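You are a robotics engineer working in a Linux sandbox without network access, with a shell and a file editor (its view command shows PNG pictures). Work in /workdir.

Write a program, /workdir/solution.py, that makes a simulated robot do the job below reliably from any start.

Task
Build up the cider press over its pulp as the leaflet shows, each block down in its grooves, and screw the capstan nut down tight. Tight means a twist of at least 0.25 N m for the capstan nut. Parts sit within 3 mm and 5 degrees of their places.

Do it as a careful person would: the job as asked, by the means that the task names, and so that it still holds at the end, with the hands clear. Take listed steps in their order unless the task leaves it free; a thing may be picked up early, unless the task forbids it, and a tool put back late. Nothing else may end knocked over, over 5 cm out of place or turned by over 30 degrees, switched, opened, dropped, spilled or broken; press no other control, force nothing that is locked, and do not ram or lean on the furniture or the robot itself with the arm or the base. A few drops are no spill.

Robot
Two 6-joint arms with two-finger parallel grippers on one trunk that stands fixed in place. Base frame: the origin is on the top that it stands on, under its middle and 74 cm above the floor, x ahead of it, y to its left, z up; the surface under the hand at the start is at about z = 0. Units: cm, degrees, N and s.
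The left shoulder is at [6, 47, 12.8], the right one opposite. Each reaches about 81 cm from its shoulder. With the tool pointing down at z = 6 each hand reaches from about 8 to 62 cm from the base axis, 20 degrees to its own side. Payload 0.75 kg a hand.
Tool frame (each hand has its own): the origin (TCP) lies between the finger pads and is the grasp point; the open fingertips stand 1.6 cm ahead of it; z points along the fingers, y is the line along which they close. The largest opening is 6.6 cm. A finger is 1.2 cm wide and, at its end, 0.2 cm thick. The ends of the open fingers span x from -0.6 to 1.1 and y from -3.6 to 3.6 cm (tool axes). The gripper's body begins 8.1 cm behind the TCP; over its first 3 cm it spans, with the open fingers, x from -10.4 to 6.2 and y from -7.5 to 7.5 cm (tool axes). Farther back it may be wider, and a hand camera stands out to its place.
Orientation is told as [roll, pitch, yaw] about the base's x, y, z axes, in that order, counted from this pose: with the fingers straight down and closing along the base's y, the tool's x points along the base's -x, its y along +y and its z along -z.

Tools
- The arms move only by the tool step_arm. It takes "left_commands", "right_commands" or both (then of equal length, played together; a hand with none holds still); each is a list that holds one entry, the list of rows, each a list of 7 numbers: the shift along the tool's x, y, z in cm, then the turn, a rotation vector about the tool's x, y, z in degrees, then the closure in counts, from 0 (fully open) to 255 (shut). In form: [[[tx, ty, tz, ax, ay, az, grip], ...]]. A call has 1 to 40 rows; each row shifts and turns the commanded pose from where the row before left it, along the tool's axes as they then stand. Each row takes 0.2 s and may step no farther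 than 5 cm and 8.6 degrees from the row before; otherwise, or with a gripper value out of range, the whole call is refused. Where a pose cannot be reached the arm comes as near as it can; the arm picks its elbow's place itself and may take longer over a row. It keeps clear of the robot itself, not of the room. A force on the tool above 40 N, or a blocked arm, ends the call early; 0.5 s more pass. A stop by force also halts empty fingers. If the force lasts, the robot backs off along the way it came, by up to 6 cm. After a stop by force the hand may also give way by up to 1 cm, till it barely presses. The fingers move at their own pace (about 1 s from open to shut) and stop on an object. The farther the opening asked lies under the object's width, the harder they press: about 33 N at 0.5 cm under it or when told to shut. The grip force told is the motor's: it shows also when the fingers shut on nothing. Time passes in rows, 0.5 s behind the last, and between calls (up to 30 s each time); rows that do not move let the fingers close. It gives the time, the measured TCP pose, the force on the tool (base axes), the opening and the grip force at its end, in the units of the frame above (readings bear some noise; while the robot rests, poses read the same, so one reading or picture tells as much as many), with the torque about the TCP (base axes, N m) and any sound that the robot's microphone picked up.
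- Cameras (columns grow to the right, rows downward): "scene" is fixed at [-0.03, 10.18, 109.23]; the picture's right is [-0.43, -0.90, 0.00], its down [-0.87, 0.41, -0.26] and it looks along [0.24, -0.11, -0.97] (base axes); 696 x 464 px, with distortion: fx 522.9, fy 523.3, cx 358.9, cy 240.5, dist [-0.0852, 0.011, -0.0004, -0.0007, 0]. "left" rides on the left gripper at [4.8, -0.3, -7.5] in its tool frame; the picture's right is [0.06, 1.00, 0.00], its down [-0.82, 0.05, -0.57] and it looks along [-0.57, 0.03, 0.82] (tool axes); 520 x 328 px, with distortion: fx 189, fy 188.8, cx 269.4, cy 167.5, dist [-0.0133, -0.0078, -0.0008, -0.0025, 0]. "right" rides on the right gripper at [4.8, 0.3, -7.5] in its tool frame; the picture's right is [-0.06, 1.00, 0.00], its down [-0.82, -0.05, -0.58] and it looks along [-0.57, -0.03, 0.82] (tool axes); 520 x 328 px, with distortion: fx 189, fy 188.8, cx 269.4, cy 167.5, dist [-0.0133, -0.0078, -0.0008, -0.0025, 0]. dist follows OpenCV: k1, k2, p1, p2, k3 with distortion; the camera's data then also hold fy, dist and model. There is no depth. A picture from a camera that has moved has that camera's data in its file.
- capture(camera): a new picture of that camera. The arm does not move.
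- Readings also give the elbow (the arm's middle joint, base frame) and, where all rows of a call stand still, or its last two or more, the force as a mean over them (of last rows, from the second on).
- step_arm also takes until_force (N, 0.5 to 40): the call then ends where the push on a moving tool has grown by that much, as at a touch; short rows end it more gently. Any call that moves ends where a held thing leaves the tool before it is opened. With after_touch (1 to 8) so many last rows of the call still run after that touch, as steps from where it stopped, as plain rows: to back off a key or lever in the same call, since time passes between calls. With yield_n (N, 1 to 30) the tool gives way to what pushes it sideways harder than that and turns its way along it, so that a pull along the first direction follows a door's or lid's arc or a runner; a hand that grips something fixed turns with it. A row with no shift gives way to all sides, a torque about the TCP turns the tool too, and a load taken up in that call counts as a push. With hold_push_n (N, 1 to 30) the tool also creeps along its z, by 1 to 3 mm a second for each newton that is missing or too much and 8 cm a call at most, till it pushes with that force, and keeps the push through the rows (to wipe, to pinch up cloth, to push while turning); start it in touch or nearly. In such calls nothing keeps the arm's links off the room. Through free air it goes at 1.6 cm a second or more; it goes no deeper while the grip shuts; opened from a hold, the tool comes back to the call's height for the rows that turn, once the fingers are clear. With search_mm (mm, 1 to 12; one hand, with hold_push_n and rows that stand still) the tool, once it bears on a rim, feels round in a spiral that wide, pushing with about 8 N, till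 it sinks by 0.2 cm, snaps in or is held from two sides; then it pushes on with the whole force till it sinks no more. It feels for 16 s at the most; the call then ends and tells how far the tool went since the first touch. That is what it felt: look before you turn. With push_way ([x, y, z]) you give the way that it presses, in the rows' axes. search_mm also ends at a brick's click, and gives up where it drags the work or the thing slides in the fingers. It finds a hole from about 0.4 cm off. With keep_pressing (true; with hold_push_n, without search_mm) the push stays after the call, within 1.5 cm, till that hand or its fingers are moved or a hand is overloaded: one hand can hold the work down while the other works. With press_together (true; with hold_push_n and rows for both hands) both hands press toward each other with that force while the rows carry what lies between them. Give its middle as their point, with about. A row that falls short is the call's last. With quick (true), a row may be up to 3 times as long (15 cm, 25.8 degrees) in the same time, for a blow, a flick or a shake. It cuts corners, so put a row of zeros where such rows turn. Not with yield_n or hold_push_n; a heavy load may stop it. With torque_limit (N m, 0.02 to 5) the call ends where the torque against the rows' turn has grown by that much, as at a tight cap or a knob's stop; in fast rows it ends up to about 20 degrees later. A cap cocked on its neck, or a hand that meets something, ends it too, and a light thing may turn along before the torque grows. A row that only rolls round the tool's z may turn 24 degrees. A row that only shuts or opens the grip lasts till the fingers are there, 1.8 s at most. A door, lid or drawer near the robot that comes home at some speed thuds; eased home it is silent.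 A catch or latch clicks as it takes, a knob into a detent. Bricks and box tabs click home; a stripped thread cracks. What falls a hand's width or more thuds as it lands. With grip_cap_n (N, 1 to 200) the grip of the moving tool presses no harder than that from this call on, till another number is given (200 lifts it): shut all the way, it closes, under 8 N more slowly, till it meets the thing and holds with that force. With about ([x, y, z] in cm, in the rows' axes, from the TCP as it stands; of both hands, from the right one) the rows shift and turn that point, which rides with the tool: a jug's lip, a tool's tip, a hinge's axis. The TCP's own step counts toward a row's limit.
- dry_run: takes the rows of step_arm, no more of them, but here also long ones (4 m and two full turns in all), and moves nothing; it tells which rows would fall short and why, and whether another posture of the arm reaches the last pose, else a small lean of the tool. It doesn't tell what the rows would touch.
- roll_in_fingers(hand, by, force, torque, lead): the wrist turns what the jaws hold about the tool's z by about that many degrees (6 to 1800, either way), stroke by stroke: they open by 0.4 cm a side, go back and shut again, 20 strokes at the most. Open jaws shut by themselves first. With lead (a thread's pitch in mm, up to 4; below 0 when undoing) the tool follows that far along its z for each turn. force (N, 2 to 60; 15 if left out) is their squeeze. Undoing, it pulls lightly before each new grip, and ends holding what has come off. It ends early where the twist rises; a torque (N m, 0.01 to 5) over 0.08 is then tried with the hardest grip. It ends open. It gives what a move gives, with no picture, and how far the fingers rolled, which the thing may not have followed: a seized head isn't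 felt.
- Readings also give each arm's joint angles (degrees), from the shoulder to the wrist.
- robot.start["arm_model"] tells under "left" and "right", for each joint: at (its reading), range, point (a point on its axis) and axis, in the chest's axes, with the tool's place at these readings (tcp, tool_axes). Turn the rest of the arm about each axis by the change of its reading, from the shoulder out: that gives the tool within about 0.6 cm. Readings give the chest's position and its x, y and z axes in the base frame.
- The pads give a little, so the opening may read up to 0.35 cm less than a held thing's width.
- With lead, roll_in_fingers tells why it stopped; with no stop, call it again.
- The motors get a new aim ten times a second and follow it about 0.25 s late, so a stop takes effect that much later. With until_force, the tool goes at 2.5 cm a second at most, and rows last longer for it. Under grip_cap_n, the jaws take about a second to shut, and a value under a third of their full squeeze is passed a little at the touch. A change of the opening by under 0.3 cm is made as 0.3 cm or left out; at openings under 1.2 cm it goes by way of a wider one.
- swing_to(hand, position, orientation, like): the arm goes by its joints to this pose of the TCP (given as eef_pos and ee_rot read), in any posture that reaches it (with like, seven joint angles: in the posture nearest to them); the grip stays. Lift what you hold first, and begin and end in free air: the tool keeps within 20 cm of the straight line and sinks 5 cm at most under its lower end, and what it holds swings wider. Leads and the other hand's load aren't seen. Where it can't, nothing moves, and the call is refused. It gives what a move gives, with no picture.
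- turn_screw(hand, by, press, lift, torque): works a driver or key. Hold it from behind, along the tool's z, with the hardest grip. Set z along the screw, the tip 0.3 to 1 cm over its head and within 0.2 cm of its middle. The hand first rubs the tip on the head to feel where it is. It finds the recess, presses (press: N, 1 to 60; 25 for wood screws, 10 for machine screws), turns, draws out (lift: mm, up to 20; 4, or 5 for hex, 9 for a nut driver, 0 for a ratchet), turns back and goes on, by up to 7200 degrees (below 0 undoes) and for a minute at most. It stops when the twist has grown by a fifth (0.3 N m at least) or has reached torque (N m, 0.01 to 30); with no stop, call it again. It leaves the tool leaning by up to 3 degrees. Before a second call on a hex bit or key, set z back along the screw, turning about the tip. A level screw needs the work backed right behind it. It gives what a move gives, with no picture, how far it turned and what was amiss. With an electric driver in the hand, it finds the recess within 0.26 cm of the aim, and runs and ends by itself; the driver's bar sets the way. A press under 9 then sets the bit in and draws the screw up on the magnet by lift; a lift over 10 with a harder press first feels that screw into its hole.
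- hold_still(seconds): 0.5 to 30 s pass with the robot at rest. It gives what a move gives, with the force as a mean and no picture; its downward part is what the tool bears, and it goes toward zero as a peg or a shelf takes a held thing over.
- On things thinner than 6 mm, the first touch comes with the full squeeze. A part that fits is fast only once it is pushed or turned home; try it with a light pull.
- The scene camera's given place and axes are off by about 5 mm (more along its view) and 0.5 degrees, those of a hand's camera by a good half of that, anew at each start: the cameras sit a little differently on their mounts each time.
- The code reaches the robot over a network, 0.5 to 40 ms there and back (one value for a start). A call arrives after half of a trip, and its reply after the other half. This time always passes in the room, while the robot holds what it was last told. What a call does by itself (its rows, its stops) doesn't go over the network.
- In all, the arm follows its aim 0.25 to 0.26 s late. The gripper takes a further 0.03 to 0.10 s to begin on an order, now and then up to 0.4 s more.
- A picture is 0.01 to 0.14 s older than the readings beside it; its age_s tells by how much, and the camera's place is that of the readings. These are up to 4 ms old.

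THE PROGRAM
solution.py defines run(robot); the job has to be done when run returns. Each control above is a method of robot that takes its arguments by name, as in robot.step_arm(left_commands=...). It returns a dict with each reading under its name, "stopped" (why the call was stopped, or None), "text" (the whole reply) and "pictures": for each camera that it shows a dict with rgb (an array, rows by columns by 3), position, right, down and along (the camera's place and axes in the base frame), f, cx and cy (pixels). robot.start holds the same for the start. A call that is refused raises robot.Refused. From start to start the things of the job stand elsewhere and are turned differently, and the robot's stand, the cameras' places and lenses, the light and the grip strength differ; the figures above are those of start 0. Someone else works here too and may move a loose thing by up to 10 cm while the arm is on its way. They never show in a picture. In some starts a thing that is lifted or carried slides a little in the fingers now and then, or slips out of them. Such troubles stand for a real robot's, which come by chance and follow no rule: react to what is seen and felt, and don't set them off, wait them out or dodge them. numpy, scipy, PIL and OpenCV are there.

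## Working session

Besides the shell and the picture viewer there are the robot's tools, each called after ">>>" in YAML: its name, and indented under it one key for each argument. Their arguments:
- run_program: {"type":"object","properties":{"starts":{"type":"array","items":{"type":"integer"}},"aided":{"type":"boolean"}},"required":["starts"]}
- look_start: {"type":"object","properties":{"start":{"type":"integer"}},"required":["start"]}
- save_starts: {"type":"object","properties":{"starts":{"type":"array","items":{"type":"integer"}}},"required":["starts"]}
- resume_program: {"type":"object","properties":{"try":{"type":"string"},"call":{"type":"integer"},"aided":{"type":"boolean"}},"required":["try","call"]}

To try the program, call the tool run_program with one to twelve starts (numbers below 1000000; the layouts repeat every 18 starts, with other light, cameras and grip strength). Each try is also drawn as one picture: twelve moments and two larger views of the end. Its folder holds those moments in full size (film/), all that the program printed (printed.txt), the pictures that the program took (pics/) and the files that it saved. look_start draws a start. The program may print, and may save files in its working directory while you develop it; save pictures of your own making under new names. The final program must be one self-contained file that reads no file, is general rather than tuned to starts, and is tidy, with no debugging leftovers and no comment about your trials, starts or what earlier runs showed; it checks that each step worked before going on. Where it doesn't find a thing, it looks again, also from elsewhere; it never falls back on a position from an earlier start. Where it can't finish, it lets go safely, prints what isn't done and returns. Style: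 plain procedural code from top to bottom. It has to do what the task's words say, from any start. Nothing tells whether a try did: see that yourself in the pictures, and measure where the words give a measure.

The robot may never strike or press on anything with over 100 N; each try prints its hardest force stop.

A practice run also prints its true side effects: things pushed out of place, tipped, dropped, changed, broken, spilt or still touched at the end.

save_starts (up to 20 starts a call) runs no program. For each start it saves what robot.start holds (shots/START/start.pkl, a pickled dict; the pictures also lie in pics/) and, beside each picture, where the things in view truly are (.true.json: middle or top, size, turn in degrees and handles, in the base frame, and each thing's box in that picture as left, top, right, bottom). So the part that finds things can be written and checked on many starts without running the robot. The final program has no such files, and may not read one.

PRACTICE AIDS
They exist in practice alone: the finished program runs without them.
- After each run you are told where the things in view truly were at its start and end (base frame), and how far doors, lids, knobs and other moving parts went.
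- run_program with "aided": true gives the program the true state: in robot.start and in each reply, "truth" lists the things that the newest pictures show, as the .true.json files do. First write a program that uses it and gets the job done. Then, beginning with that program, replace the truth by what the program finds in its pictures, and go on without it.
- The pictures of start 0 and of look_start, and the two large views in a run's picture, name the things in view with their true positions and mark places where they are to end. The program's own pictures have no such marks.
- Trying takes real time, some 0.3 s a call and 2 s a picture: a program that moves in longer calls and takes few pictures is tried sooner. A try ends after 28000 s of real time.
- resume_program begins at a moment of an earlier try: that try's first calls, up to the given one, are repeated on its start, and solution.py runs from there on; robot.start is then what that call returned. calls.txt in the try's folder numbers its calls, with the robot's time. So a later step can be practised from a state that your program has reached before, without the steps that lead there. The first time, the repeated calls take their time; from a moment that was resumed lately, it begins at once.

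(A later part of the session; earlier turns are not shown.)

```bash
cd /workdir/dev; cat geo.py kin.py parts.py
```

```text
import cv2
import numpy as np
from scipy.optimize import least_squares
from scipy.spatial import ConvexHull
from scipy.spatial.transform import Rotation

# ---------------------------------------------------------------- poses (4 x 4, cm and degrees)

UP = np.array([0.0, 0.0, 1.0])
STILL = np.eye(4)


def unit(v):
    return v / (np.linalg.norm(v, axis=-1, keepdims=True) + 1e-12)


def pose(at=(0, 0, 0), turn=(0, 0, 0)):
    """The pose at a point, turned by a rotation vector in degrees."""
    T = np.eye(4)
    T[:3, :3] = cv2.Rodrigues(np.radians(np.asarray(turn, float)))[0]
    T[:3, 3] = at
    return T


def shift(x=0.0, y=0.0, z=0.0):
    return pose((x, y, z))


def spin(x=0.0, y=0.0, z=0.0):
    return pose(turn=(x, y, z))


def inv(T):
    out = np.eye(4)
    out[:3, :3] = T[:3, :3].T
    out[:3, 3] = -T[:3, :3].T @ T[:3, 3]
    return out


def apply(T, points):
    return np.asarray(points) @ T[:3, :3].T + T[:3, 3]


def six(T):
    """A pose as its shift and its rotation vector."""
    return np.r_[T[:3, 3], Rotation.from_matrix(T[:3, :3]).as_rotvec(degrees=True)]


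def gap(A, B):
    """Distance and angle between two poses."""
    d = six(inv(A) @ B)
    return np.linalg.norm(d[:3]), np.linalg.norm(d[3:])


def angle(a, b):
    return np.degrees(np.arccos(np.clip(unit(np.asarray(a, float)) @ unit(np.asarray(b, float)), -1, 1)))


def wrap(a, period=360.0):
    return (a + period / 2) % period - period / 2


def heading(v):
    return np.degrees(np.arctan2(v[1], v[0]))


# ---------------------------------------------------------------- shapes, as unions of convex solids


def box(x0, x1, y0, y1, z0, z1):
    return np.array([[x, y, z] for x in (x0, x1) for y in (y0, y1) for z in (z0, z1)], float)


def prism(outline, z0, z1):
    return np.array([[x, y, z] for x, y in outline for z in (z0, z1)], float)


def arc(radius, start=0.0, end=360.0, step=15.0):
    a = np.radians(np.linspace(start, end, int(np.ceil(abs(end - start) / step)) + 1))
    return radius * np.c_[np.cos(a), np.sin(a)]


def disc(radius, z0, z1, x=0.0, step=15.0):
    return prism(arc(radius, step=step)[:-1] + (x, 0), z0, z1)


def depth_in(shape, points):
    """How far points lie outside a shape; below 0 inside."""
    d = points @ shape['planes'][:, :3].T + shape['planes'][:, 3]
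    return np.maximum.reduceat(d, shape['first'], axis=1).min(axis=1)


def make_shape(solids, bore=None, spacing=0.2, unseen=0):
    """Planes and edge samples of a union of convex solids.

    bore is (radius, heights of its rims) of a hole along z; the last `unseen` solids give no edges.
    """
    planes, first, samples = [], [], []
    for k, corners in enumerate(solids):
        hull = ConvexHull(corners)
        first.append(len(planes))
        planes += list(np.unique(hull.equations.round(6) + 0.0, axis=0))
        if k >= len(solids) - unseen:
            continue
        for i, near in enumerate(hull.neighbors):
            for corner, j in enumerate(near):
                n1, n2 = hull.equations[i, :3], hull.equations[j, :3]
                if j > i and n1 @ n2 < 0.99999:
                    a, b = corners[np.delete(hull.simplices[i], corner)]
                    count = max(1, round(np.linalg.norm(b - a) / spacing))
                    samples += [np.r_[a + (b - a) * (s + 0.5) / count, unit(b - a), n1, n2] for s in range(count)]
    corners = np.vstack(solids)
    shape = {'planes': np.array(planes), 'first': np.array(first), 'solids': solids, 'corners': corners,
             'low': corners.min(axis=0), 'high': corners.max(axis=0)}
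    shape['middle'] = (shape['low'] + shape['high']) / 2
    if not samples:
        return shape
    inside = np.random.default_rng(0).uniform(shape['low'], shape['high'], (600, 3))
    shape['core'] = inside[(depth_in(shape, inside) < -0.2) & (np.hypot(*inside[:, :2].T) > bool(bore))][:40]
    samples = np.array(samples)
    across = np.cross(samples[:, 3:6], samples[:, 6:9])
    filled = sum(depth_in(shape, samples[:, :3] + 0.06 * (np.cos(a) * samples[:, 6:9] + np.sin(a) * across)) < 0
                 for a in np.radians(np.arange(22.5, 360, 45)))
    smooth = np.sum(samples[:, 6:9] * samples[:, 9:12], axis=1) > 0.9
    samples = samples[np.where(smooth, filled < 6, (filled != 4) & (filled < 8))]
    if bore:
        samples = samples[np.hypot(samples[:, 0], samples[:, 1]) > bore[0]]
        ring = np.array([[x, y, z, -y / bore[0], x / bore[0], 0, 0, 0, 1, 1, 0, 0]
                         for x, y in arc(bore[0], step=12)[:-1] for z in bore[1]])
        samples = np.vstack([samples, ring[depth_in(shape, ring[:, :3]) < 0.01]])
    shape.update(points=samples[:, :3], along=samples[:, 3:6], face1=samples[:, 6:9], face2=samples[:, 9:12])
    shape['smooth'] = np.sum(shape['face1'] * shape['face2'], axis=1) > 0.9
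    return shape


def hidden_by(shape, eye, points, margin=-0.02):
    """Which points the shape, grown by the margin, hides from the eye (all in the shape's frame)."""
    planes = shape['planes']
    at_eye = planes[:, :3] @ eye + planes[:, 3] - margin
    rate = (points - eye) @ planes[:, :3].T
    rate[np.abs(rate) < 1e-9] = 1e-9
    t = -at_eye / rate
    enter = np.maximum.reduceat(np.where(rate < 0, t, 0.0), shape['first'], axis=1)
    leave = np.minimum.reduceat(np.where(rate > 0, t, 1.0), shape['first'], axis=1)
    return (np.maximum(enter, 0) < np.minimum(leave, 1)).any(axis=1)


# ---------------------------------------------------------------- pictures

PAD = 60                    # pixels round the edge maps


def make_view(picture):
    """A picture with its lens and the camera's pose as it is read."""
    T = np.eye(4)
    T[:3, :3] = Rotation.from_matrix(np.c_[picture['right'], picture['down'], picture['along']]).as_matrix()
    T[:3, 3] = picture['position']
    rgb = np.asarray(picture['rgb'], np.float32)
    tone = cv2.GaussianBlur(np.sqrt(rgb + 12.0) * 16.0, (0, 0), 0.6)
    return {'rgb': rgb, 'tone': tone, 'read': T, 'pose': T, 'dist': np.asarray(picture.get('dist', np.zeros(5)), float),
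            'f': np.array([picture['f'], picture.get('fy', picture['f'])]),
            'c': np.array([picture['cx'], picture['cy']])}


def project(view, points):
    """Pixels of points in the camera's frame."""
    z = np.maximum(points[..., 2], 0.5)
    x, y = np.clip(points[..., 0] / z, -2, 2), np.clip(points[..., 1] / z, -2, 2)
    k1, k2, p1, p2, k3 = view['dist']
    r2 = np.minimum(x * x + y * y, 3.3)
    bend = 1 + r2 * (k1 + r2 * (k2 + r2 * k3))
    u = x * bend + 2 * p1 * x * y + p2 * (r2 + 2 * x * x)
    v = y * bend + p1 * (r2 + 2 * y * y) + 2 * p2 * x * y
    return np.stack([u, v], axis=-1) * view['f'] + view['c']


def in_picture(view, pixels, border=2):
    h, w = view['rgb'].shape[:2]
    return (pixels >= border).all(axis=-1) & (pixels[..., 0] < w - 1 - border) & (pixels[..., 1] < h - 1 - border)


def read_at(image, pixels):
    flat = pixels.reshape(-1, pixels.shape[-2], 2).astype(np.float32)
    values = cv2.remap(image, flat, None, cv2.INTER_LINEAR, borderMode=cv2.BORDER_REPLICATE)
    return values.reshape(pixels.shape[:-1] + image.shape[2:])


def seen_edges(view, shape, T, screens=()):
    """The edge samples of a shape at T (camera's frame) that show: points, pixels and normals in the picture.

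    screens lists (shape, pose, margin) of what may stand in front.
    """
    eye = inv(T)[:3, 3]
    sight = eye - shape['points']
    front1, front2 = np.sum(shape['face1'] * sight, axis=1) > 0, np.sum(shape['face2'] * sight, axis=1) > 0
    keep = np.where(shape['smooth'], front1 != front2, front1 | front2)
    points, along = shape['points'][keep], shape['along'][keep]
    placed = apply(T, points)
    keep = in_picture(view, project(view, placed)) & (placed[:, 2] > 1)
    points, along = points[keep], along[keep]
    keep = ~hidden_by(shape, eye, points)
    for other, S, margin in screens:
        keep &= ~hidden_by(other, inv(S)[:3, 3], apply(inv(S) @ T, points), margin)
    points, along = points[keep], along[keep]
    pixels = project(view, apply(T, points))
    tangent = unit(project(view, apply(T, points + 0.02 * along)) - pixels)
    return points, pixels, np.c_[-tangent[:, 1], tangent[:, 0]]


def edge_profiles(view, pixels, normals, span):
    """The strength of the picture's edges along each normal, every half pixel."""
    steps = np.arange(-span - 1, span + 1.01, 0.5)
    line = pixels[:, None] + steps[None, :, None] * normals[:, None]
    side = np.c_[normals[:, 1], -normals[:, 0]][:, None]
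    tone = sum(read_at(view['tone'], line + s * side) for s in (-1.5, 0, 1.5)) / 3
    step = tone[:, 2:] - tone[:, :-2]
    grey = step.mean(axis=2, keepdims=True)
    return steps[1:-1], np.sqrt(grey[..., 0] ** 2 + 4 * np.mean((step - grey) ** 2, axis=2))


def edge_peaks(view, pixels, normals, span, count=4):
    """The places of the strongest edges along each normal and how far to trust them."""
    steps, strength = edge_profiles(view, pixels, normals, span)
    left, mid, right = strength[:, :-2], strength[:, 1:-1], strength[:, 2:]
    peak = np.where((mid > left) & (mid >= right), mid, 0)
    place = steps[1:-1] + 0.25 * np.clip((left - right) / np.minimum(left - 2 * mid + right, -1e-6), -1, 1)
    order = np.argsort(-peak, axis=1)[:, :count]
    peak = np.take_along_axis(peak, order, axis=1)
    return np.take_along_axis(place, order, axis=1), peak ** 2 / (peak ** 2 + 36)


def fit(view, shape, T, stiff, screens=(), spans=(8, 5, 3, 2), prior=None):
    """Moves a shape (pose T in the camera's frame) onto the picture's edges, held to the prior by a stiffness.

    Gives the pose, the share of its edges that was found, their number and the information matrix.
    """
    prior = T if prior is None else prior
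    found, info = np.zeros(1), np.zeros((6, 6))
    for span in spans:
        points, pixels, normals = seen_edges(view, shape, T, screens)
        if len(points) < 12:
            return T, 0.0, 0, np.zeros((6, 6))
        places, trust = edge_peaks(view, pixels, normals, span)
        for width in span * np.array([0.6, 0.45, 0.35, 0.3]):
            placed = apply(T, points)
            off = places - np.sum((project(view, placed) - pixels) * normals, axis=1)[:, None]
            weight = trust * np.exp(-0.5 * (off / width) ** 2)
            found = weight.max(axis=1)
            error = np.sum(weight * off, axis=1) / (weight.sum(axis=1) + 1e-9)
            pull = normals * view['f'] / placed[:, 2:]
            pull = np.c_[pull, -np.sum(pull * placed[:, :2], axis=1) / placed[:, 2]] @ T[:3, :3]
            J = np.c_[pull, np.radians(np.cross(points, pull))]
            weighted = J.T * found / (8 * width ** 2)
            info = weighted @ J
            move = np.linalg.solve(info + stiff, weighted @ error - stiff @ six(inv(prior) @ T))
            T = T @ pose(move[:3], move[3:])
    return T, float(found.mean()), len(found), info


def edge_maps(view):
    """For eight directions of the normal, how much each pixel looks like an edge."""
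    if 'maps' not in view:
        dx, dy = (cv2.Sobel(view['tone'], cv2.CV_32F, *order, scale=1 / 8) for order in ((1, 0), (0, 1)))
        strength = []
        for a in np.radians(np.arange(0, 180, 22.5)):
            step = dx * np.float32(np.cos(a)) + dy * np.float32(np.sin(a))
            grey = step.mean(axis=2)
            strength.append(np.sqrt(grey ** 2 + 4 * np.mean((step - grey[..., None]) ** 2, axis=2)))
        clean = [np.maximum(strength[k] - 1.5 * strength[k - 4], 0) ** 2 for k in range(8)]
        view['maps'] = np.array([cv2.copyMakeBorder(cv2.GaussianBlur(m / (m + 16), (0, 0), 1.0), *[PAD] * 4,
                                                    cv2.BORDER_CONSTANT, value=0.1) for m in clean])
    return view['maps']


def maps_for(maps, normals):
    return [maps[k] for k in np.round(np.arctan2(normals[:, 1], normals[:, 0]) * 8 / np.pi).astype(int) % 8]


def slide(maps, corners, rows, columns):
    """The mean of windows cut from padded maps, each map with its own corner."""
    corners = np.round(corners[:, :2]).astype(int) + PAD
    return sum(m[y:y + rows, x:x + columns] for m, (x, y) in zip(maps, corners)) / len(corners)


def locate(view, shape, T, stiff, screens, reach, moves=(STILL,)):
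    """Like fit, but first slides the shape over the picture by up to reach cm, after each of some moves."""
    depth = np.linalg.norm(apply(T, shape['middle']))
    reach = int(min(PAD, reach * view['f'][0] / max(depth, 8)))
    starts = []
    for guess in (T @ move for move in moves):
        points, pixels, normals = (a[::len(a) // 250 + 1] for a in seen_edges(view, shape, guess, screens))
        if len(points) >= 12:
            score = slide(maps_for(edge_maps(view), normals), pixels - reach, 2 * reach + 1, 2 * reach + 1)
            tops = np.argwhere(score == cv2.dilate(score, np.ones((7, 7))))
            away = np.median(apply(guess, points)[:, 2]) / view['f'][0]
            starts += [(score[y, x], shift((x - reach) * away, (y - reach) * away) @ guess) for y, x in tops]
    starts = [T] + [start for _, start in sorted(starts, key=lambda start: -start[0])[:3]]
    fits = [fit(view, shape, start, stiff, screens, prior=T) for start in starts]
    moves = [six(inv(T) @ found[0]) for found in fits]
    return fits[np.argmax([found[1] - 0.002 * move @ stiff @ move for found, move in zip(fits, moves)])]


def carried_over(T):
    """Turns a small move of a frame into the move that it gives the pose T in it, in T's own axes."""
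    A = np.kron(np.eye(2), T[:3, :3].T)
    A[:3, 3:] = T[:3, :3].T @ np.radians(np.cross(np.eye(3), T[:3, 3])).T
    return A


def stiffness(slack, T=STILL):
    """The information on a pose T in a frame that may be off by so much along and about the frame's axes."""
    A = carried_over(T)
    return np.linalg.inv(A @ np.diag(np.square(slack)) @ A.T)


def reconcile(poses, slacks, sightings):
    """The poses of cameras and things that agree best with all sightings (camera, thing, pose, information)."""
    best = list(poses)
    for _ in range(3):
        H = np.diag(1 / np.concatenate(slacks) ** 2)
        pull = H @ np.concatenate([six(inv(now) @ T) for now, T in zip(best, poses)])
        for camera, thing, T, info in sightings:
            now = inv(best[camera]) @ best[thing]
            J = np.zeros((6, len(pull)))
            J[:, 6 * thing:6 * thing + 6], J[:, 6 * camera:6 * camera + 6] = np.eye(6), -carried_over(now)
            H, pull = H + J.T @ info @ J, pull + J.T @ info @ six(inv(now) @ T)
        best = [T @ pose(move[:3], move[3:]) for T, move in zip(best, np.linalg.solve(H, pull).reshape(-1, 6))]
    return best
from geo import *

# ---------------------------------------------------------------- the arms' kinematics

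HANDS = ('left', 'right')
TOOL_DOWN = np.diag([-1.0, 1.0, -1.0, 1.0])


def read_tool(reply, hand):
    T = np.eye(4)
    T[:3, :3] = Rotation.from_euler('xyz', reply[hand + '_ee_rot'], degrees=True).as_matrix()
    T = T @ TOOL_DOWN
    T[:3, 3] = reply[hand + '_eef_pos']
    return T


def read_links(start, hand):
    """The shoulder's place and the lengths of upper arm, forearm and hand."""
    model = start['arm_model'][hand]
    shoulder, elbow, wrist = (np.array(model['point'][i]) for i in (1, 3, 5))
    chest = np.array(start['chest position']) + shoulder @ np.array(start['chest axes'])
    return {'shoulder': chest, 'upper': np.linalg.norm(elbow - shoulder), 'fore': np.linalg.norm(wrist - elbow),
            'hand': np.linalg.norm(model['tcp'] - wrist)}


def forearm_frame(arm, q):
    """At the wrist, with z along the forearm and y along the elbow's axis."""
    turned = pose(arm['shoulder'], (0, 0, q[0]))
    return turned @ spin(y=q[1]) @ shift(z=arm['upper']) @ spin(y=q[2]) @ shift(z=arm['fore'])


def tool_at(arm, q):
    return forearm_frame(arm, q) @ spin(z=q[3]) @ spin(y=q[4]) @ spin(z=q[5]) @ shift(z=arm['hand'])


def joints_for(arm, T):
    """Waist, shoulder, elbow, forearm roll, wrist bend and tool roll for a tool pose, the elbow up."""
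    d = T[:3, 3] - arm['hand'] * T[:3, 2] - arm['shoulder']
    a, b, span = arm['upper'], arm['fore'], np.linalg.norm(d)
    bend = np.arccos(np.clip((span ** 2 - a * a - b * b) / (2 * a * b), -1, 1))
    rise = np.arctan2(np.hypot(d[0], d[1]), d[2]) - np.arctan2(b * np.sin(bend), a + b * np.cos(bend))
    q = np.r_[heading(d), np.degrees([rise, bend]), 0, 0, 0]
    R = forearm_frame(arm, q)[:3, :3].T @ T[:3, :3]
    q[3:] = np.degrees([np.arctan2(R[1, 2], R[0, 2]), np.arccos(np.clip(R[2, 2], -1, 1)), np.arctan2(R[2, 1], -R[2, 0])])
    return q


def rows_between(poses, grip):
    steps = [six(inv(A) @ B) for A, B in zip(poses, poses[1:])]
    return [[*map(float, step), int(grip)] for step in steps]


def straight(A, B, pace=3.0, turn=7.0):
    """Poses from A (left out) to B along a straight line."""
    d = six(inv(A) @ B)
    count = int(max(1, np.ceil(np.linalg.norm(d[:3]) / pace), np.ceil(np.linalg.norm(d[3:]) / turn)))
    return [A @ pose(d[:3] * k / count, d[3:] * k / count) for k in range(1, count + 1)]
from geo import *

# ---------------------------------------------------------------- the parts of the kit (cm)

BOARD_TOP = 1.1
RIM = 13.7                  # the staves' tops over the board; the press's frame lies there, on the spindle
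PULP, SPINDLE_TOP, SPINDLE = -1.2, 7.9, 0.68
PLATE_FLOOR, PLATE_TOP, KNOB_X, KNOB_TOP = 1.3, 1.8, 5.6, 3.5
GROOVE = 3.3                # from the spindle to the middle of a block
NOTCH_FLOOR = 2.0
SHEET = spin(y=-62) @ shift(x=14.9)     # the middle of the leaflet, seen from the middle of its foot


def plate_strip(x0, y0, y1, radius=7.05):
    """The outline of a half plate beyond x0, between y0 and y1."""
    y0, y1 = np.clip([y0, y1], -np.sqrt(radius ** 2 - x0 ** 2), np.sqrt(radius ** 2 - x0 ** 2))
    return np.vstack([arc(radius, *np.degrees(np.arcsin([y0 / radius, y1 / radius])), 4), [[x0, y0], [x0, y1]]])


def notched_block(half, teeth):
    return [box(-half, half, -1, 1, 0, NOTCH_FLOOR)] + [box(a, b, -1, 1, NOTCH_FLOOR, 2.6) for a, b in teeth]


SHAPES = {
    'half plate': make_shape([prism(plate_strip(0.25, -8, 8), 0, PLATE_FLOOR), disc(0.7, PLATE_TOP, KNOB_TOP, KNOB_X)]
                             + [prism(plate_strip(*strip), PLATE_FLOOR, PLATE_TOP)
                                for strip in ((0.25, -8, -4.4), (0.95, -2.2, 2.2), (0.25, 4.4, 8))],
                             bore=(0.92, [PLATE_FLOOR]), spacing=0.25),
    'long block': make_shape(notched_block(5.2, [(-5.2, -4.4), (-2.2, 2.2), (4.4, 5.2)])),
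    'dark block': make_shape(notched_block(4.8, [(-4.8, -1.5), (1.5, 4.8)])),
    'thrust bar': make_shape([box(-4.6, 4.6, -1.4, 1.4, 0, 1.2)], bore=(0.77, [0, 1.2])),
    'collar': make_shape([disc(1.6, 0, 0.6, step=7.5)], bore=(0.72, [0, 0.6])),
    'nut': make_shape([disc(1.55, 0, 2.4), box(-2.9, 2.9, -0.47, 0.47, 0.65, 2.39),
                       box(-0.47, 0.47, -2.9, 2.9, 0.65, 2.39)], bore=(0.75, [0, 2.4]), spacing=0.15),
    'press': make_shape([apply(spin(z=15 * k), box(7.28, 8.02, -0.84, 0.84, -8, 0)) for k in range(24)]
                        + [np.vstack([disc(SPINDLE, PULP, SPINDLE_TOP - 0.3), disc(0.45, PULP, SPINDLE_TOP)]),
                           box(-0.15, 0.15, 5.87, 7.28, PULP, 0), box(-0.15, 0.15, -7.28, -5.87, PULP, 0),
                           disc(8.22, -2.42, -1.2, step=6), disc(9.8, -11, -9.9, step=6), disc(7.33, -8, PULP, step=7.5)],
                        spacing=0.3, unseen=1),
    'board': make_shape([box(-15, 15, -40, 40, -BOARD_TOP, 0)], spacing=0.7),
    'leaflet': make_shape([apply(SHEET, box(-14.9, 14.9, -21, 21, -0.1, 0))], spacing=1),
}
PRESS_HULL = make_shape([disc(8.3, -11, 0), disc(10, -RIM, -9.8), box(-12.5, -9, -1.5, 1.5, -RIM, -9.8),
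                         disc(SPINDLE, 0, SPINDLE_TOP, step=30)], unseen=4)
LEAFLET = make_shape([np.vstack([box(0, 19.3, -21, 21, 0, 0.1), box(13.9, 19.3, -21, 21, 26.4, 26.5)])], unseen=1)
MAST = make_shape([disc(4.8, 0, 5, step=45), disc(2.6, 5, 70, step=45)], unseen=2)
ARM_BASE = make_shape([disc(10.5, 0, 2.5, step=45), disc(6.5, 2.5, 10, step=45)], unseen=2)
COUNT = {'half plate': 2, 'long block': 2, 'dark block': 2, 'thrust bar': 1, 'collar': 1, 'nut': 1}
LEVEL = {'half plate': -1.12}
LEVEL['long block'] = LEVEL['half plate'] + PLATE_FLOOR
LEVEL['dark block'] = LEVEL['long block'] + NOTCH_FLOOR
LEVEL['thrust bar'] = LEVEL['dark block'] + NOTCH_FLOOR
LEVEL['collar'] = LEVEL['thrust bar'] + 1.2
LEVEL['nut'] = LEVEL['collar'] + 0.6
```

```bash
cd /workdir/dev; cat see.py plan.py
```

```text
from parts import *

# ---------------------------------------------------------------- finding things in a picture

# a part's lightness, warmth and greenness beside the board's, and how much they vary
HUES = {'half plate': ((0.0, 0.6, 0.01), (0.3, 0.14, 0.05)), 'long block': ((-0.4, 0.88, -0.01), (0.3, 0.15, 0.05)),
        'dark block': ((-0.92, 0.8, -0.085), (0.4, 0.22, 0.05)), 'thrust bar': ((-0.87, 1.35, -0.6), (0.5, 0.35, 0.2)),
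        'collar': ((-0.7, 1.15, 0.2), (0.55, 0.35, 0.09)), 'nut': ((-1.35, 0.06, -0.06), (0.6, 0.2, 0.07)),
        'leaflet': ((0.45, 0.13, -0.04), (0.25, 0.12, 0.06))}
BLOCKS = ('long block', 'dark block')
TILTS = ((0, 0), (-14, 0), (14, 0), (0, -9), (0, 9))    # on the board's edge
SYMMETRY = {'half plate': 360, 'collar': 1, 'nut': 90}
FOUND = 0.36                # the least score of a part that counts as found


def hues(view):
    """Each pixel's lightness, warmth and greenness, on a log scale."""
    if 'hues' not in view:
        r, g, b = np.log(cv2.GaussianBlur(view['rgb'], (0, 0), 0.8) + 8).transpose(2, 0, 1)
        view['hues'] = np.dstack([(r + g + b) / 3, r - b, g - (r + b) / 2])
    return view['hues']


def likeness(values, kind, tint):
    usual, spread = HUES[kind]
    return np.float32(1 / (1 + np.sum(((values - tint - usual) / spread) ** 2, axis=-1) / 6) ** 2)


def in_sight(view, points, screens=()):
    """The pixels of points in the base frame, and which of them are in the picture and behind no screen."""
    seen = apply(inv(view['pose']), points)
    pixels = project(view, seen)
    clear = in_picture(view, pixels) & (seen[..., 2] > 3)
    for shape, S, margin in screens:
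        clear[clear] = ~hidden_by(shape, inv(S)[:3, 3], apply(inv(S), seen[clear]), margin)
    return pixels, clear


def board_tint(view, board, otherwise=None):
    """The board's hue in a picture, by which the light and the camera's colour cast are told."""
    pixels, clear = in_sight(view, apply(board, [(x, y, 0) for x in range(-13, 14) for y in range(-38, 39) if np.hypot(x, y) > 11]))
    values = read_at(hues(view), pixels[None])[0]
    values = values[clear & (values[:, 0] > 4.1) & (values[:, 1] < 0.35)]
    return np.median(values, axis=0) if len(values) > 100 else otherwise


def find_panel(view, alike, frame, half, xs, ys, turns):
    """The pose on the table at which a rectangle, in a frame that rides with it, stands out most in a map."""
    ring = np.array([(a, b) for a in np.linspace(-1, 1, 9) for b in np.linspace(-1, 1, 9) if 1 in (abs(a), abs(b))])
    marks = apply(frame, np.c_[np.vstack([ring * (np.array(half) - 1.3), ring * (np.array(half) + 1.3)]), np.zeros(64)])
    places, choices = np.array([(x, y, 0) for x in xs for y in ys]), []
    for turn in turns:
        pixels, clear = in_sight(view, apply(spin(z=turn), marks) + places[:, None])
        score = np.where(clear, read_at(alike, pixels), 0.5) @ np.repeat([1, -1], 32)
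        choices.append((score.max(), pose(places[score.argmax()], (0, 0, turn))))
    return max(choices, key=lambda choice: choice[0])[1]


def find_stand(view):
    """The poses of the board, the press and the leaflet in the scene's picture, or None where one does not show."""
    light, warm = hues(view)[..., 0], hues(view)[..., 1]
    board = find_panel(view, (1 - warm) * (light > 4), shift(z=BOARD_TOP), (15, 40), np.arange(18, 56, 1.5),
                       np.arange(-30, 30, 1.5), range(-45, 46, 3)) @ shift(z=BOARD_TOP)
    flat = locate(view, SHAPES['board'], inv(view['pose']) @ board, stiffness([1.5, 1.5, 0.7, 0.5, 0.5, 2]), [], 2.5)
    tub = locate(view, SHAPES['press'], flat[0] @ shift(z=RIM), stiffness([3, 3, 0.2, 0.5, 0.5, 0.3]), [], 8)
    sightings = [(0, 1, flat[0], flat[3]), (0, 2, tub[0], tub[3]), (1, 2, shift(z=RIM), stiffness([3, 3] + [0.01] * 4))]
    standing = (9, 9, 0.01, 0.01, 0.01, 9)
    view['pose'], board, press = reconcile([view['pose'], board, board @ shift(z=RIM)], [[0.6] * 6, standing, standing], sightings)
    tint = board_tint(view, board)
    if tint is None or min(flat[1], tub[1]) < 0.4:
        return None
    leaflet = find_panel(view, likeness(hues(view), 'leaflet', tint), SHEET, (14.9, 21), range(35, 75), range(-40, 40), range(-32, 33, 4))
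    sheet = locate(view, SHAPES['leaflet'], inv(view['pose']) @ leaflet, stiffness([1, 1, 0.1, 0.2, 0.2, 2]), [], 1.5)
    return (board, press, view['pose'] @ sheet[0]) if sheet[1] > 0.25 else None


def ground_at(board, points):
    return BOARD_TOP * (np.abs(apply(inv(board), points)[..., :2]) < (15, 40)).all(axis=-1)


def lying(kind, roll):
    """A part rolled about its length, with its middle over the origin and its foot on the ground."""
    R = spin(x=roll) @ shift(*-SHAPES[kind]['middle'])
    return shift(z=-apply(R, SHAPES[kind]['corners'])[:, 2].min()) @ R


def from_above(view, centre, half, height, cell, screens):
    """A picture redrawn on a level plane: the plane's points, their hues and edge maps, and which of them show."""
    xs, ys = (c + np.arange(-h, h, cell) for c, h in zip(centre, half))
    points = np.dstack([*np.meshgrid(xs, ys), np.full((len(ys), len(xs)), height)])
    pixels = in_sight(view, points)[0]
    clear = cv2.resize(np.float32(in_sight(view, points[1::4, 1::4], screens)[1]), (len(xs), len(ys))) > 0.6
    maps = edge_maps({'tone': read_at(view['tone'], pixels)})
    maps[:, PAD:-PAD, PAD:-PAD][:, ~clear] = 0.15
    return {'points': points, 'cell': cell, 'hues': read_at(hues(view), pixels), 'maps': maps, 'clear': clear}


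def top_of(kind, roll):
    """The height of the main face that a lying part turns upward."""
    return PLATE_TOP if kind == 'half plate' else apply(lying(kind, roll), SHAPES[kind]['corners'])[:, 2].max()


def match_top(plane, kind, roll, tint):
    """For each point of a plane: how well the outline and hue of a part's top match there, and at which heading."""
    shape, size = SHAPES[kind], plane['clear'].shape
    alike = np.pad(np.where(plane['clear'], likeness(plane['hues'], kind, tint), np.float32(0.25)), PAD)
    T, best, turns = lying(kind, roll), np.zeros(size), np.zeros(size)
    level = (np.abs(apply(T, shape['points'])[:, 2] - top_of(kind, roll) + 0.2) < 0.45) & (np.abs(shape['along'] @ T[2, :3]) < 0.1)
    outline = np.random.default_rng(0).permutation(np.flatnonzero(level))[:80]
    for turn in np.arange(0, 360 if roll else SYMMETRY.get(kind, 180), 6):
        T = spin(z=turn) @ lying(kind, roll)
        maps = maps_for(plane['maps'], np.cross(shape['along'][outline] @ T[:3, :3].T, UP))
        score = slide(maps, apply(T, shape['points'][outline]) / plane['cell'], *size)
        score *= np.sqrt(slide([alike] * 40, apply(T, shape['core']) / plane['cell'], *size))
        turns[score > best], best = turn, np.maximum(score, best)
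    return best, turns


def evidence(view, shape, T, screens):
    """By how much the picture bears out a shape's edges, each stretch of the picture counted once."""
    _, pixels, normals = seen_edges(view, shape, T, screens)
    if len(pixels) < 20:
        return -np.inf
    places, trust = edge_peaks(view, pixels, normals, 2)
    crowd = np.exp(-np.sum((pixels[:, None] - pixels) ** 2, axis=2) / 8) * (normals @ normals.T) ** 2
    return np.sum(((trust * np.exp(-0.5 * (places / 0.8) ** 2)).max(axis=1) - 0.35) / crowd.sum(axis=1))


def rolled_over(kind, T):
    """A part's pose, and for a block also the pose with its notches on the other side."""
    centre = shift(*SHAPES[kind]['middle'])
    return [T] + [T @ centre @ spin(x=180) @ inv(centre)] * (kind in BLOCKS)


def examine(view, kind, guesses, tint, screens):
    """The loose part that best explains the picture near one of the guesses, with a score."""
    shape, choices = SHAPES[kind], []
    for T in (T for guess in guesses for T in rolled_over(kind, guess)):
        local = inv(pose(apply(T, shape['middle']), (0, 0, heading(T[:3, 0])))) @ T
        tilts = [inv(local) @ spin(*tilt) @ local for tilt in TILTS]
        found = locate(view, shape, inv(view['pose']) @ T, stiffness((0.8, 0.8, 0.5, 9, 6, 5), local), screens, 0.8, tilts)
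        odds = evidence(view, shape, found[0], screens) - 1.5 * (T[2, 2] < -0.5)
        choices.append((odds, view['pose'] @ found[0], found[1] * (found[2] > 30)))
    _, T, share = max(choices, key=lambda choice: choice[0])
    pixels, clear = in_sight(view, apply(T, shape['core']), screens)
    alike = np.where(clear, likeness(read_at(hues(view), pixels[None])[0], kind, tint), 0.1)
    return {'kind': kind, 'pose': T, 'placed': False, 'score': share * np.sqrt(alike.mean())}


def find_parts(view, kinds, board, centre, half, tint, screens):
    """The loose parts of some kinds that a picture may show on a patch of the table."""
    eye, found = view['pose'][:3, 3], []
    cell = np.clip(1.5 * np.linalg.norm(eye - (*centre, 2)) / view['f'][0], 0.16, 0.25)
    planes = [from_above(view, centre, half, height, cell, screens) for height in (2.3, 3.4)]
    around = np.ones((int(6 / cell) | 1,) * 2)
    for kind in kinds:
        matches = []
        for roll in (0, 90)[:1 + (kind in BLOCKS)]:
            top = top_of(kind, roll)
            grounds = ground_at(board, planes[0]['points']) + 0.6 * (top < 1.5)
            high = grounds + top > 2.85
            (score, turns), (score2, turns2) = (match_top(plane, kind, roll, tint) for plane in planes)
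            points = np.where(high[..., None], planes[1]['points'], planes[0]['points'])
            feet = eye + (points - eye) * ((grounds + top - eye[2]) / (points[..., 2] - eye[2]))[..., None] - top * UP
            matches.append((np.where(high, score2, score), np.where(high, turns2, turns), feet, roll))
        best = np.max([match[0] for match in matches], axis=0)
        tops = np.argwhere((best == cv2.dilate(best, around)) & (best > 0.2) & planes[0]['clear'])
        for y, x in sorted(tops, key=lambda top: -best[tuple(top)])[:COUNT[kind] + 2]:
            near = np.linalg.norm(planes[0]['points'] - planes[0]['points'][y, x], axis=2) < 3
            spots = [np.unravel_index(np.argmax(score * near), near.shape) for score, *_ in matches]
            guesses = [pose(feet[at], (0, 0, turns[at])) @ lying(kind, roll) for at, (_, turns, feet, roll) in zip(spots, matches)]
            found.append(examine(view, kind, guesses, tint, screens))
    return found
from kin import *
from see import *

# ---------------------------------------------------------------- room for the arm

PINCH = shift(0.35, 0, 1.0)     # the middle of the pads, in the tool's frame
FINGER = np.vstack([box(-0.2, 0.95, 0, 0.3, 1.55, 1.6), box(-2.9, 2.9, 0.4, 2.9, -7, -5)])
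PALM = [box(-2.4, 2.4, -7.6, 7.6, -10.5, -6.7), box(2.4, 6.3, -2.5, 2.5, -11, -6.8),
        box(-12.7, -2.4, -2.5, 2.5, -13.7, -8.2), box(-3.5, 3.5, -3.5, 3.5, -23, -10.5)]
JOINT_LOW = np.array([-170, -85, 20, -115, 14, -170])
JOINT_HIGH = np.array([170, 76, 158, 115, 122, 170])


def skin(solids, spacing):
    """Points all over the surface of convex solids."""
    points = []
    for corners in solids:
        points += list(corners)
        for a, b, c in corners[ConvexHull(corners).simplices]:
            n = int(np.ceil(np.linalg.norm([b - a, c - a, c - b], axis=1).max() / spacing))
            points += [a + (b - a) * i / n + (c - a) * j / n for i in range(n + 1) for j in range(n + 1 - i)]
    points = np.array(points)
    return points[np.unique(np.round(points / spacing), axis=0, return_index=True)[1]]


FINGER_SKIN = np.vstack([FINGER, skin([FINGER], 0.7)])
PALM_SKIN = np.vstack(PALM + [skin(PALM, 1.5)])


def finger_pair(points, opening):
    return [(points + (0, opening / 2, 0)) * (1, side, 1) for side in (1, -1)]


def gripper_shape(opening, palm=True):
    solids = finger_pair(FINGER, opening) + PALM * palm
    return make_shape(solids, unseen=len(solids))


def gripper_skin(opening):
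    """Points on the gripper, and the room that each should have beyond the fingertips' room."""
    points = np.vstack(finger_pair(FINGER_SKIN, opening) + [PALM_SKIN])
    return points, np.clip(0.1 * (1.6 - points[:, 2]), 0, 0.9)


def room(points, spare, obstacles, most=2.5):
    """How far the points, each with room to spare, stay from the table and the obstacles (shape, pose)."""
    least = min(most, (points[:, 2] - spare).min())
    for shape, T in obstacles:
        local = (points - T[:3, 3]) @ T[:3, :3]
        near = np.maximum(shape['low'] - local, local - shape['high']).max(axis=1) - spare < least
        if near.any():
            least = min(least, (depth_in(shape, local[near]) - spare[near]).min())
    return least


def true_tool(arm, q):
    """Where the tool truly is at these readings: the joints are off by their offsets, the tool by a drift too."""
    T = tool_at(arm, q + arm['offsets'])
    return shift(*T[:3, 3]) @ arm['drift'] @ shift(*-T[:3, 3]) @ T


def joints(arm, X):
    """The readings at which the tool truly is at X."""
    at = X[:3, 3] - arm['drift'][:3, 3]
    return joints_for(arm, shift(*at) @ inv(arm['drift']) @ shift(*-at) @ X) - arm['offsets']


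def leeway(q):
    """Degrees to the nearest end of a joint's range."""
    return np.minimum(q - JOINT_LOW, JOINT_HIGH - q).min()


def arm_room(arm, q, body, obstacles):
    """The room of the forearm and of the points that ride with the tool."""
    forearm = apply(forearm_frame(arm, q + arm['offsets']), np.outer(np.linspace(-30, 0, 9), UP))
    points = np.vstack([apply(true_tool(arm, q), body[0]), forearm])
    return room(points, np.r_[body[1], np.full(9, 4.5)], obstacles)


def joint_line(arm, corners, pace=3.0, turn=7.0):
    """Joint angles along straight lines through the corners (the first left out), a row apart."""
    path = []
    for a, b in zip(corners, corners[1:]):
        marks = [tool_at(arm, a + (b - a) * s) for s in np.linspace(0, 1, 5)]
        most = max(max(np.array(gap(A, B)) / (pace, turn)) for A, B in zip(marks, marks[1:]))
        count = max(1, int(np.ceil(4 * most)))
        path += [a + (b - a) * k / count for k in range(1, count + 1)]
    return path


def find_way(arm, start, goal, body, obstacles, rng):
    """The corners of a short way through free air between two postures, or None."""
    ends = [(tool_at(arm, q), min(arm_room(arm, q, body, obstacles), 1.0) - 0.15) for q in (start, goal)]
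    ways = [[start, goal]]
    for _ in range(400):
        bulges = rng.normal([0, -14, 0, 0, 0, 0], [14, 10, 14, 10, 14, 14], (2, 6)) * rng.uniform(0.3, 1.3)
        bulges[1] = bulges[rng.integers(2)]
        vias = [start + (goal - start) * s + bulge for s, bulge in zip(np.sort(rng.uniform(0, 1, 2)), bulges)]
        if min(map(leeway, vias)) > 0:
            ways.append([start, *vias, goal])
    ways.sort(key=lambda way: np.linalg.norm(np.diff(way, axis=0) * [1, 1, 0.8, 0.3, 0.5, 0.2], axis=1).sum())
    for way in ways:
        for q in rng.permutation(joint_line(arm, way, 1.5, 7.0)):
            T = tool_at(arm, q)
            wanted = min(2.0, *(least + 0.15 * gap(T, end)[0] for end, least in ends))
            if arm_room(arm, q, body, obstacles) < wanted:
                break
        else:
            return way
    return None


# ---------------------------------------------------------------- grasps


def grasp_sites(kind):
    """Frames on a part between two faces that the pads can take: (frame with y across them, width, cost)."""
    if kind == 'half plate':
        return [(pose((KNOB_X, 0, 2.85), (0, 0, a)), 1.4, 0.0) for a in range(0, 360, 15)]
    if kind == 'collar':
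        return [(pose((0, 0, z), (0, 0, a)), 3.2, 3 * (z - 0.2)) for a in range(0, 360, 30) for z in (0.2, 0.85)]
    if kind == 'nut':
        return [(pose((0, 0, z), (0, 0, a)), 5.8, z - 1.6) for a in range(0, 360, 90) for z in (1.6, 2.0)]
    if kind == 'thrust bar':
        sites = [(shift(x, 0, z), 2.8, z - 0.6) for x in (-0.8, 0, 0.8) for z in (0.6, 1.05)]
    else:
        sites = [(shift(x, 0, z), 2.0, 0.5 * (z - 1.4)) for x in (-3.3, -2.2, -1.1, 0, 1.1, 2.2, 3.3) for z in (1.4, 1.8)]
        for x in (-1.3, 0, 1.3) if kind == 'long block' else (-3.6, -2.4, 2.4, 3.6):
            sites.append((shift(x, 0, 2.25), 2.0, 1.0))
            sites += [(pose((x, y, 1.3), (90, 0, 0)), 2.6, 2 * abs(y)) for y in (-0.8, -0.3, 0, 0.3, 0.8)]
    return [(F @ spin(z=a), width, cost + 0.04 * F[0, 3] ** 2) for F, width, cost in sites for a in (0, 180)]


def grasps(kind, T, graze):
    """The ways to take a part that lies at T, where the fingers may graze its neighbours by so much."""
    for F, width, cost in grasp_sites(kind):
        for lean in np.arange(-180, 180, 7.5):
            G = F @ spin(y=lean) @ TOOL_DOWN @ inv(PINCH)
            upward = (T @ G)[2, :3]
            if upward[2] < -0.6 and abs(upward[1]) < 0.55 and apply(inv(G), SHAPES[kind]['corners'])[:, 2].min() > -5.8:
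                for opening, extra in {min(6.6, width + 1.3): 1.5, min(6.6, width + 2.6): 0.0}.items():
                    yield {'site': F, 'tool': G, 'width': width, 'opening': opening, 'graze': graze,
                           'cost': cost + extra + 3 * (1 + upward[2])}


def backed_off(X, by):
    """A tool pose drawn back, half along the fingers and half upward."""
    return shift(*by * unit(UP - X[:3, 2])) @ X


def poses_cost(arm, poses, opening, obstacles, graze=0.0):
    """How tight some tool poses are for the joints and for the gripper; infinite where one is out of the question."""
    postures = []
    for X in poses:
        postures.append(joints(arm, X))
        if leeway(postures[-1]) < 0 or np.abs(postures[-1] - postures[0]).max() > 70:
            return np.inf
    body, least = gripper_skin(opening), 1.2
    for q in postures[::-1]:
        least = min(least, arm_room(arm, q, body, obstacles) + graze)
        if least < 0.12:
            return np.inf
    return 0.5 / least + 3 * max(0, 1 - min(map(leeway, postures)) / 18) ** 2


def taking_cost(arm, T, grasp, obstacles):
    X = T @ grasp['tool']
    return poses_cost(arm, [backed_off(X, 7), backed_off(X, 2.5), X], grasp['opening'], obstacles, grasp['graze'])


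def best_goal(arm, G, width, goals, obstacles):
    """The cost and the easiest of some goals for a part in whose frame the tool is at G.

    A goal lists poses of the part, from the one over its place down to its place.
    """
    best = (np.inf, None)
    for goal in goals:
        X = goal[-1] @ G
        if X[2, 2] < -0.55 and best[0] > 0.45:
            cost = poses_cost(arm, [P @ G for P in goal[:-1]] + [backed_off(X, 3), X], min(6.6, width + 1.3), obstacles)
            best = (cost, goal) if cost < best[0] else best
    return best


def best_move(arms, T, choices, goals, obstacles):
    """The best hand, grasp and goal to bring a part from T to one of the goals, or None."""
    best, least = None, np.inf
    for grasp in sorted(choices, key=lambda grasp: grasp['cost']):
        for arm in arms:
            cost = grasp['cost'] + 0.15 * max(0, -T[1, 3] * np.sign(arm['shoulder'][1]))
            if cost + 1.0 < least and any((goal[-1] @ grasp['tool'])[2, 2] < -0.55 for goal in goals):
                cost += taking_cost(arm, T, grasp, obstacles)
                if cost + 0.55 < least:
                    more, goal = best_goal(arm, grasp['tool'], grasp['width'], goals, obstacles)
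                    if cost + more < least:
                        best, least = (arm, grasp, goal), cost + more
    return best
```

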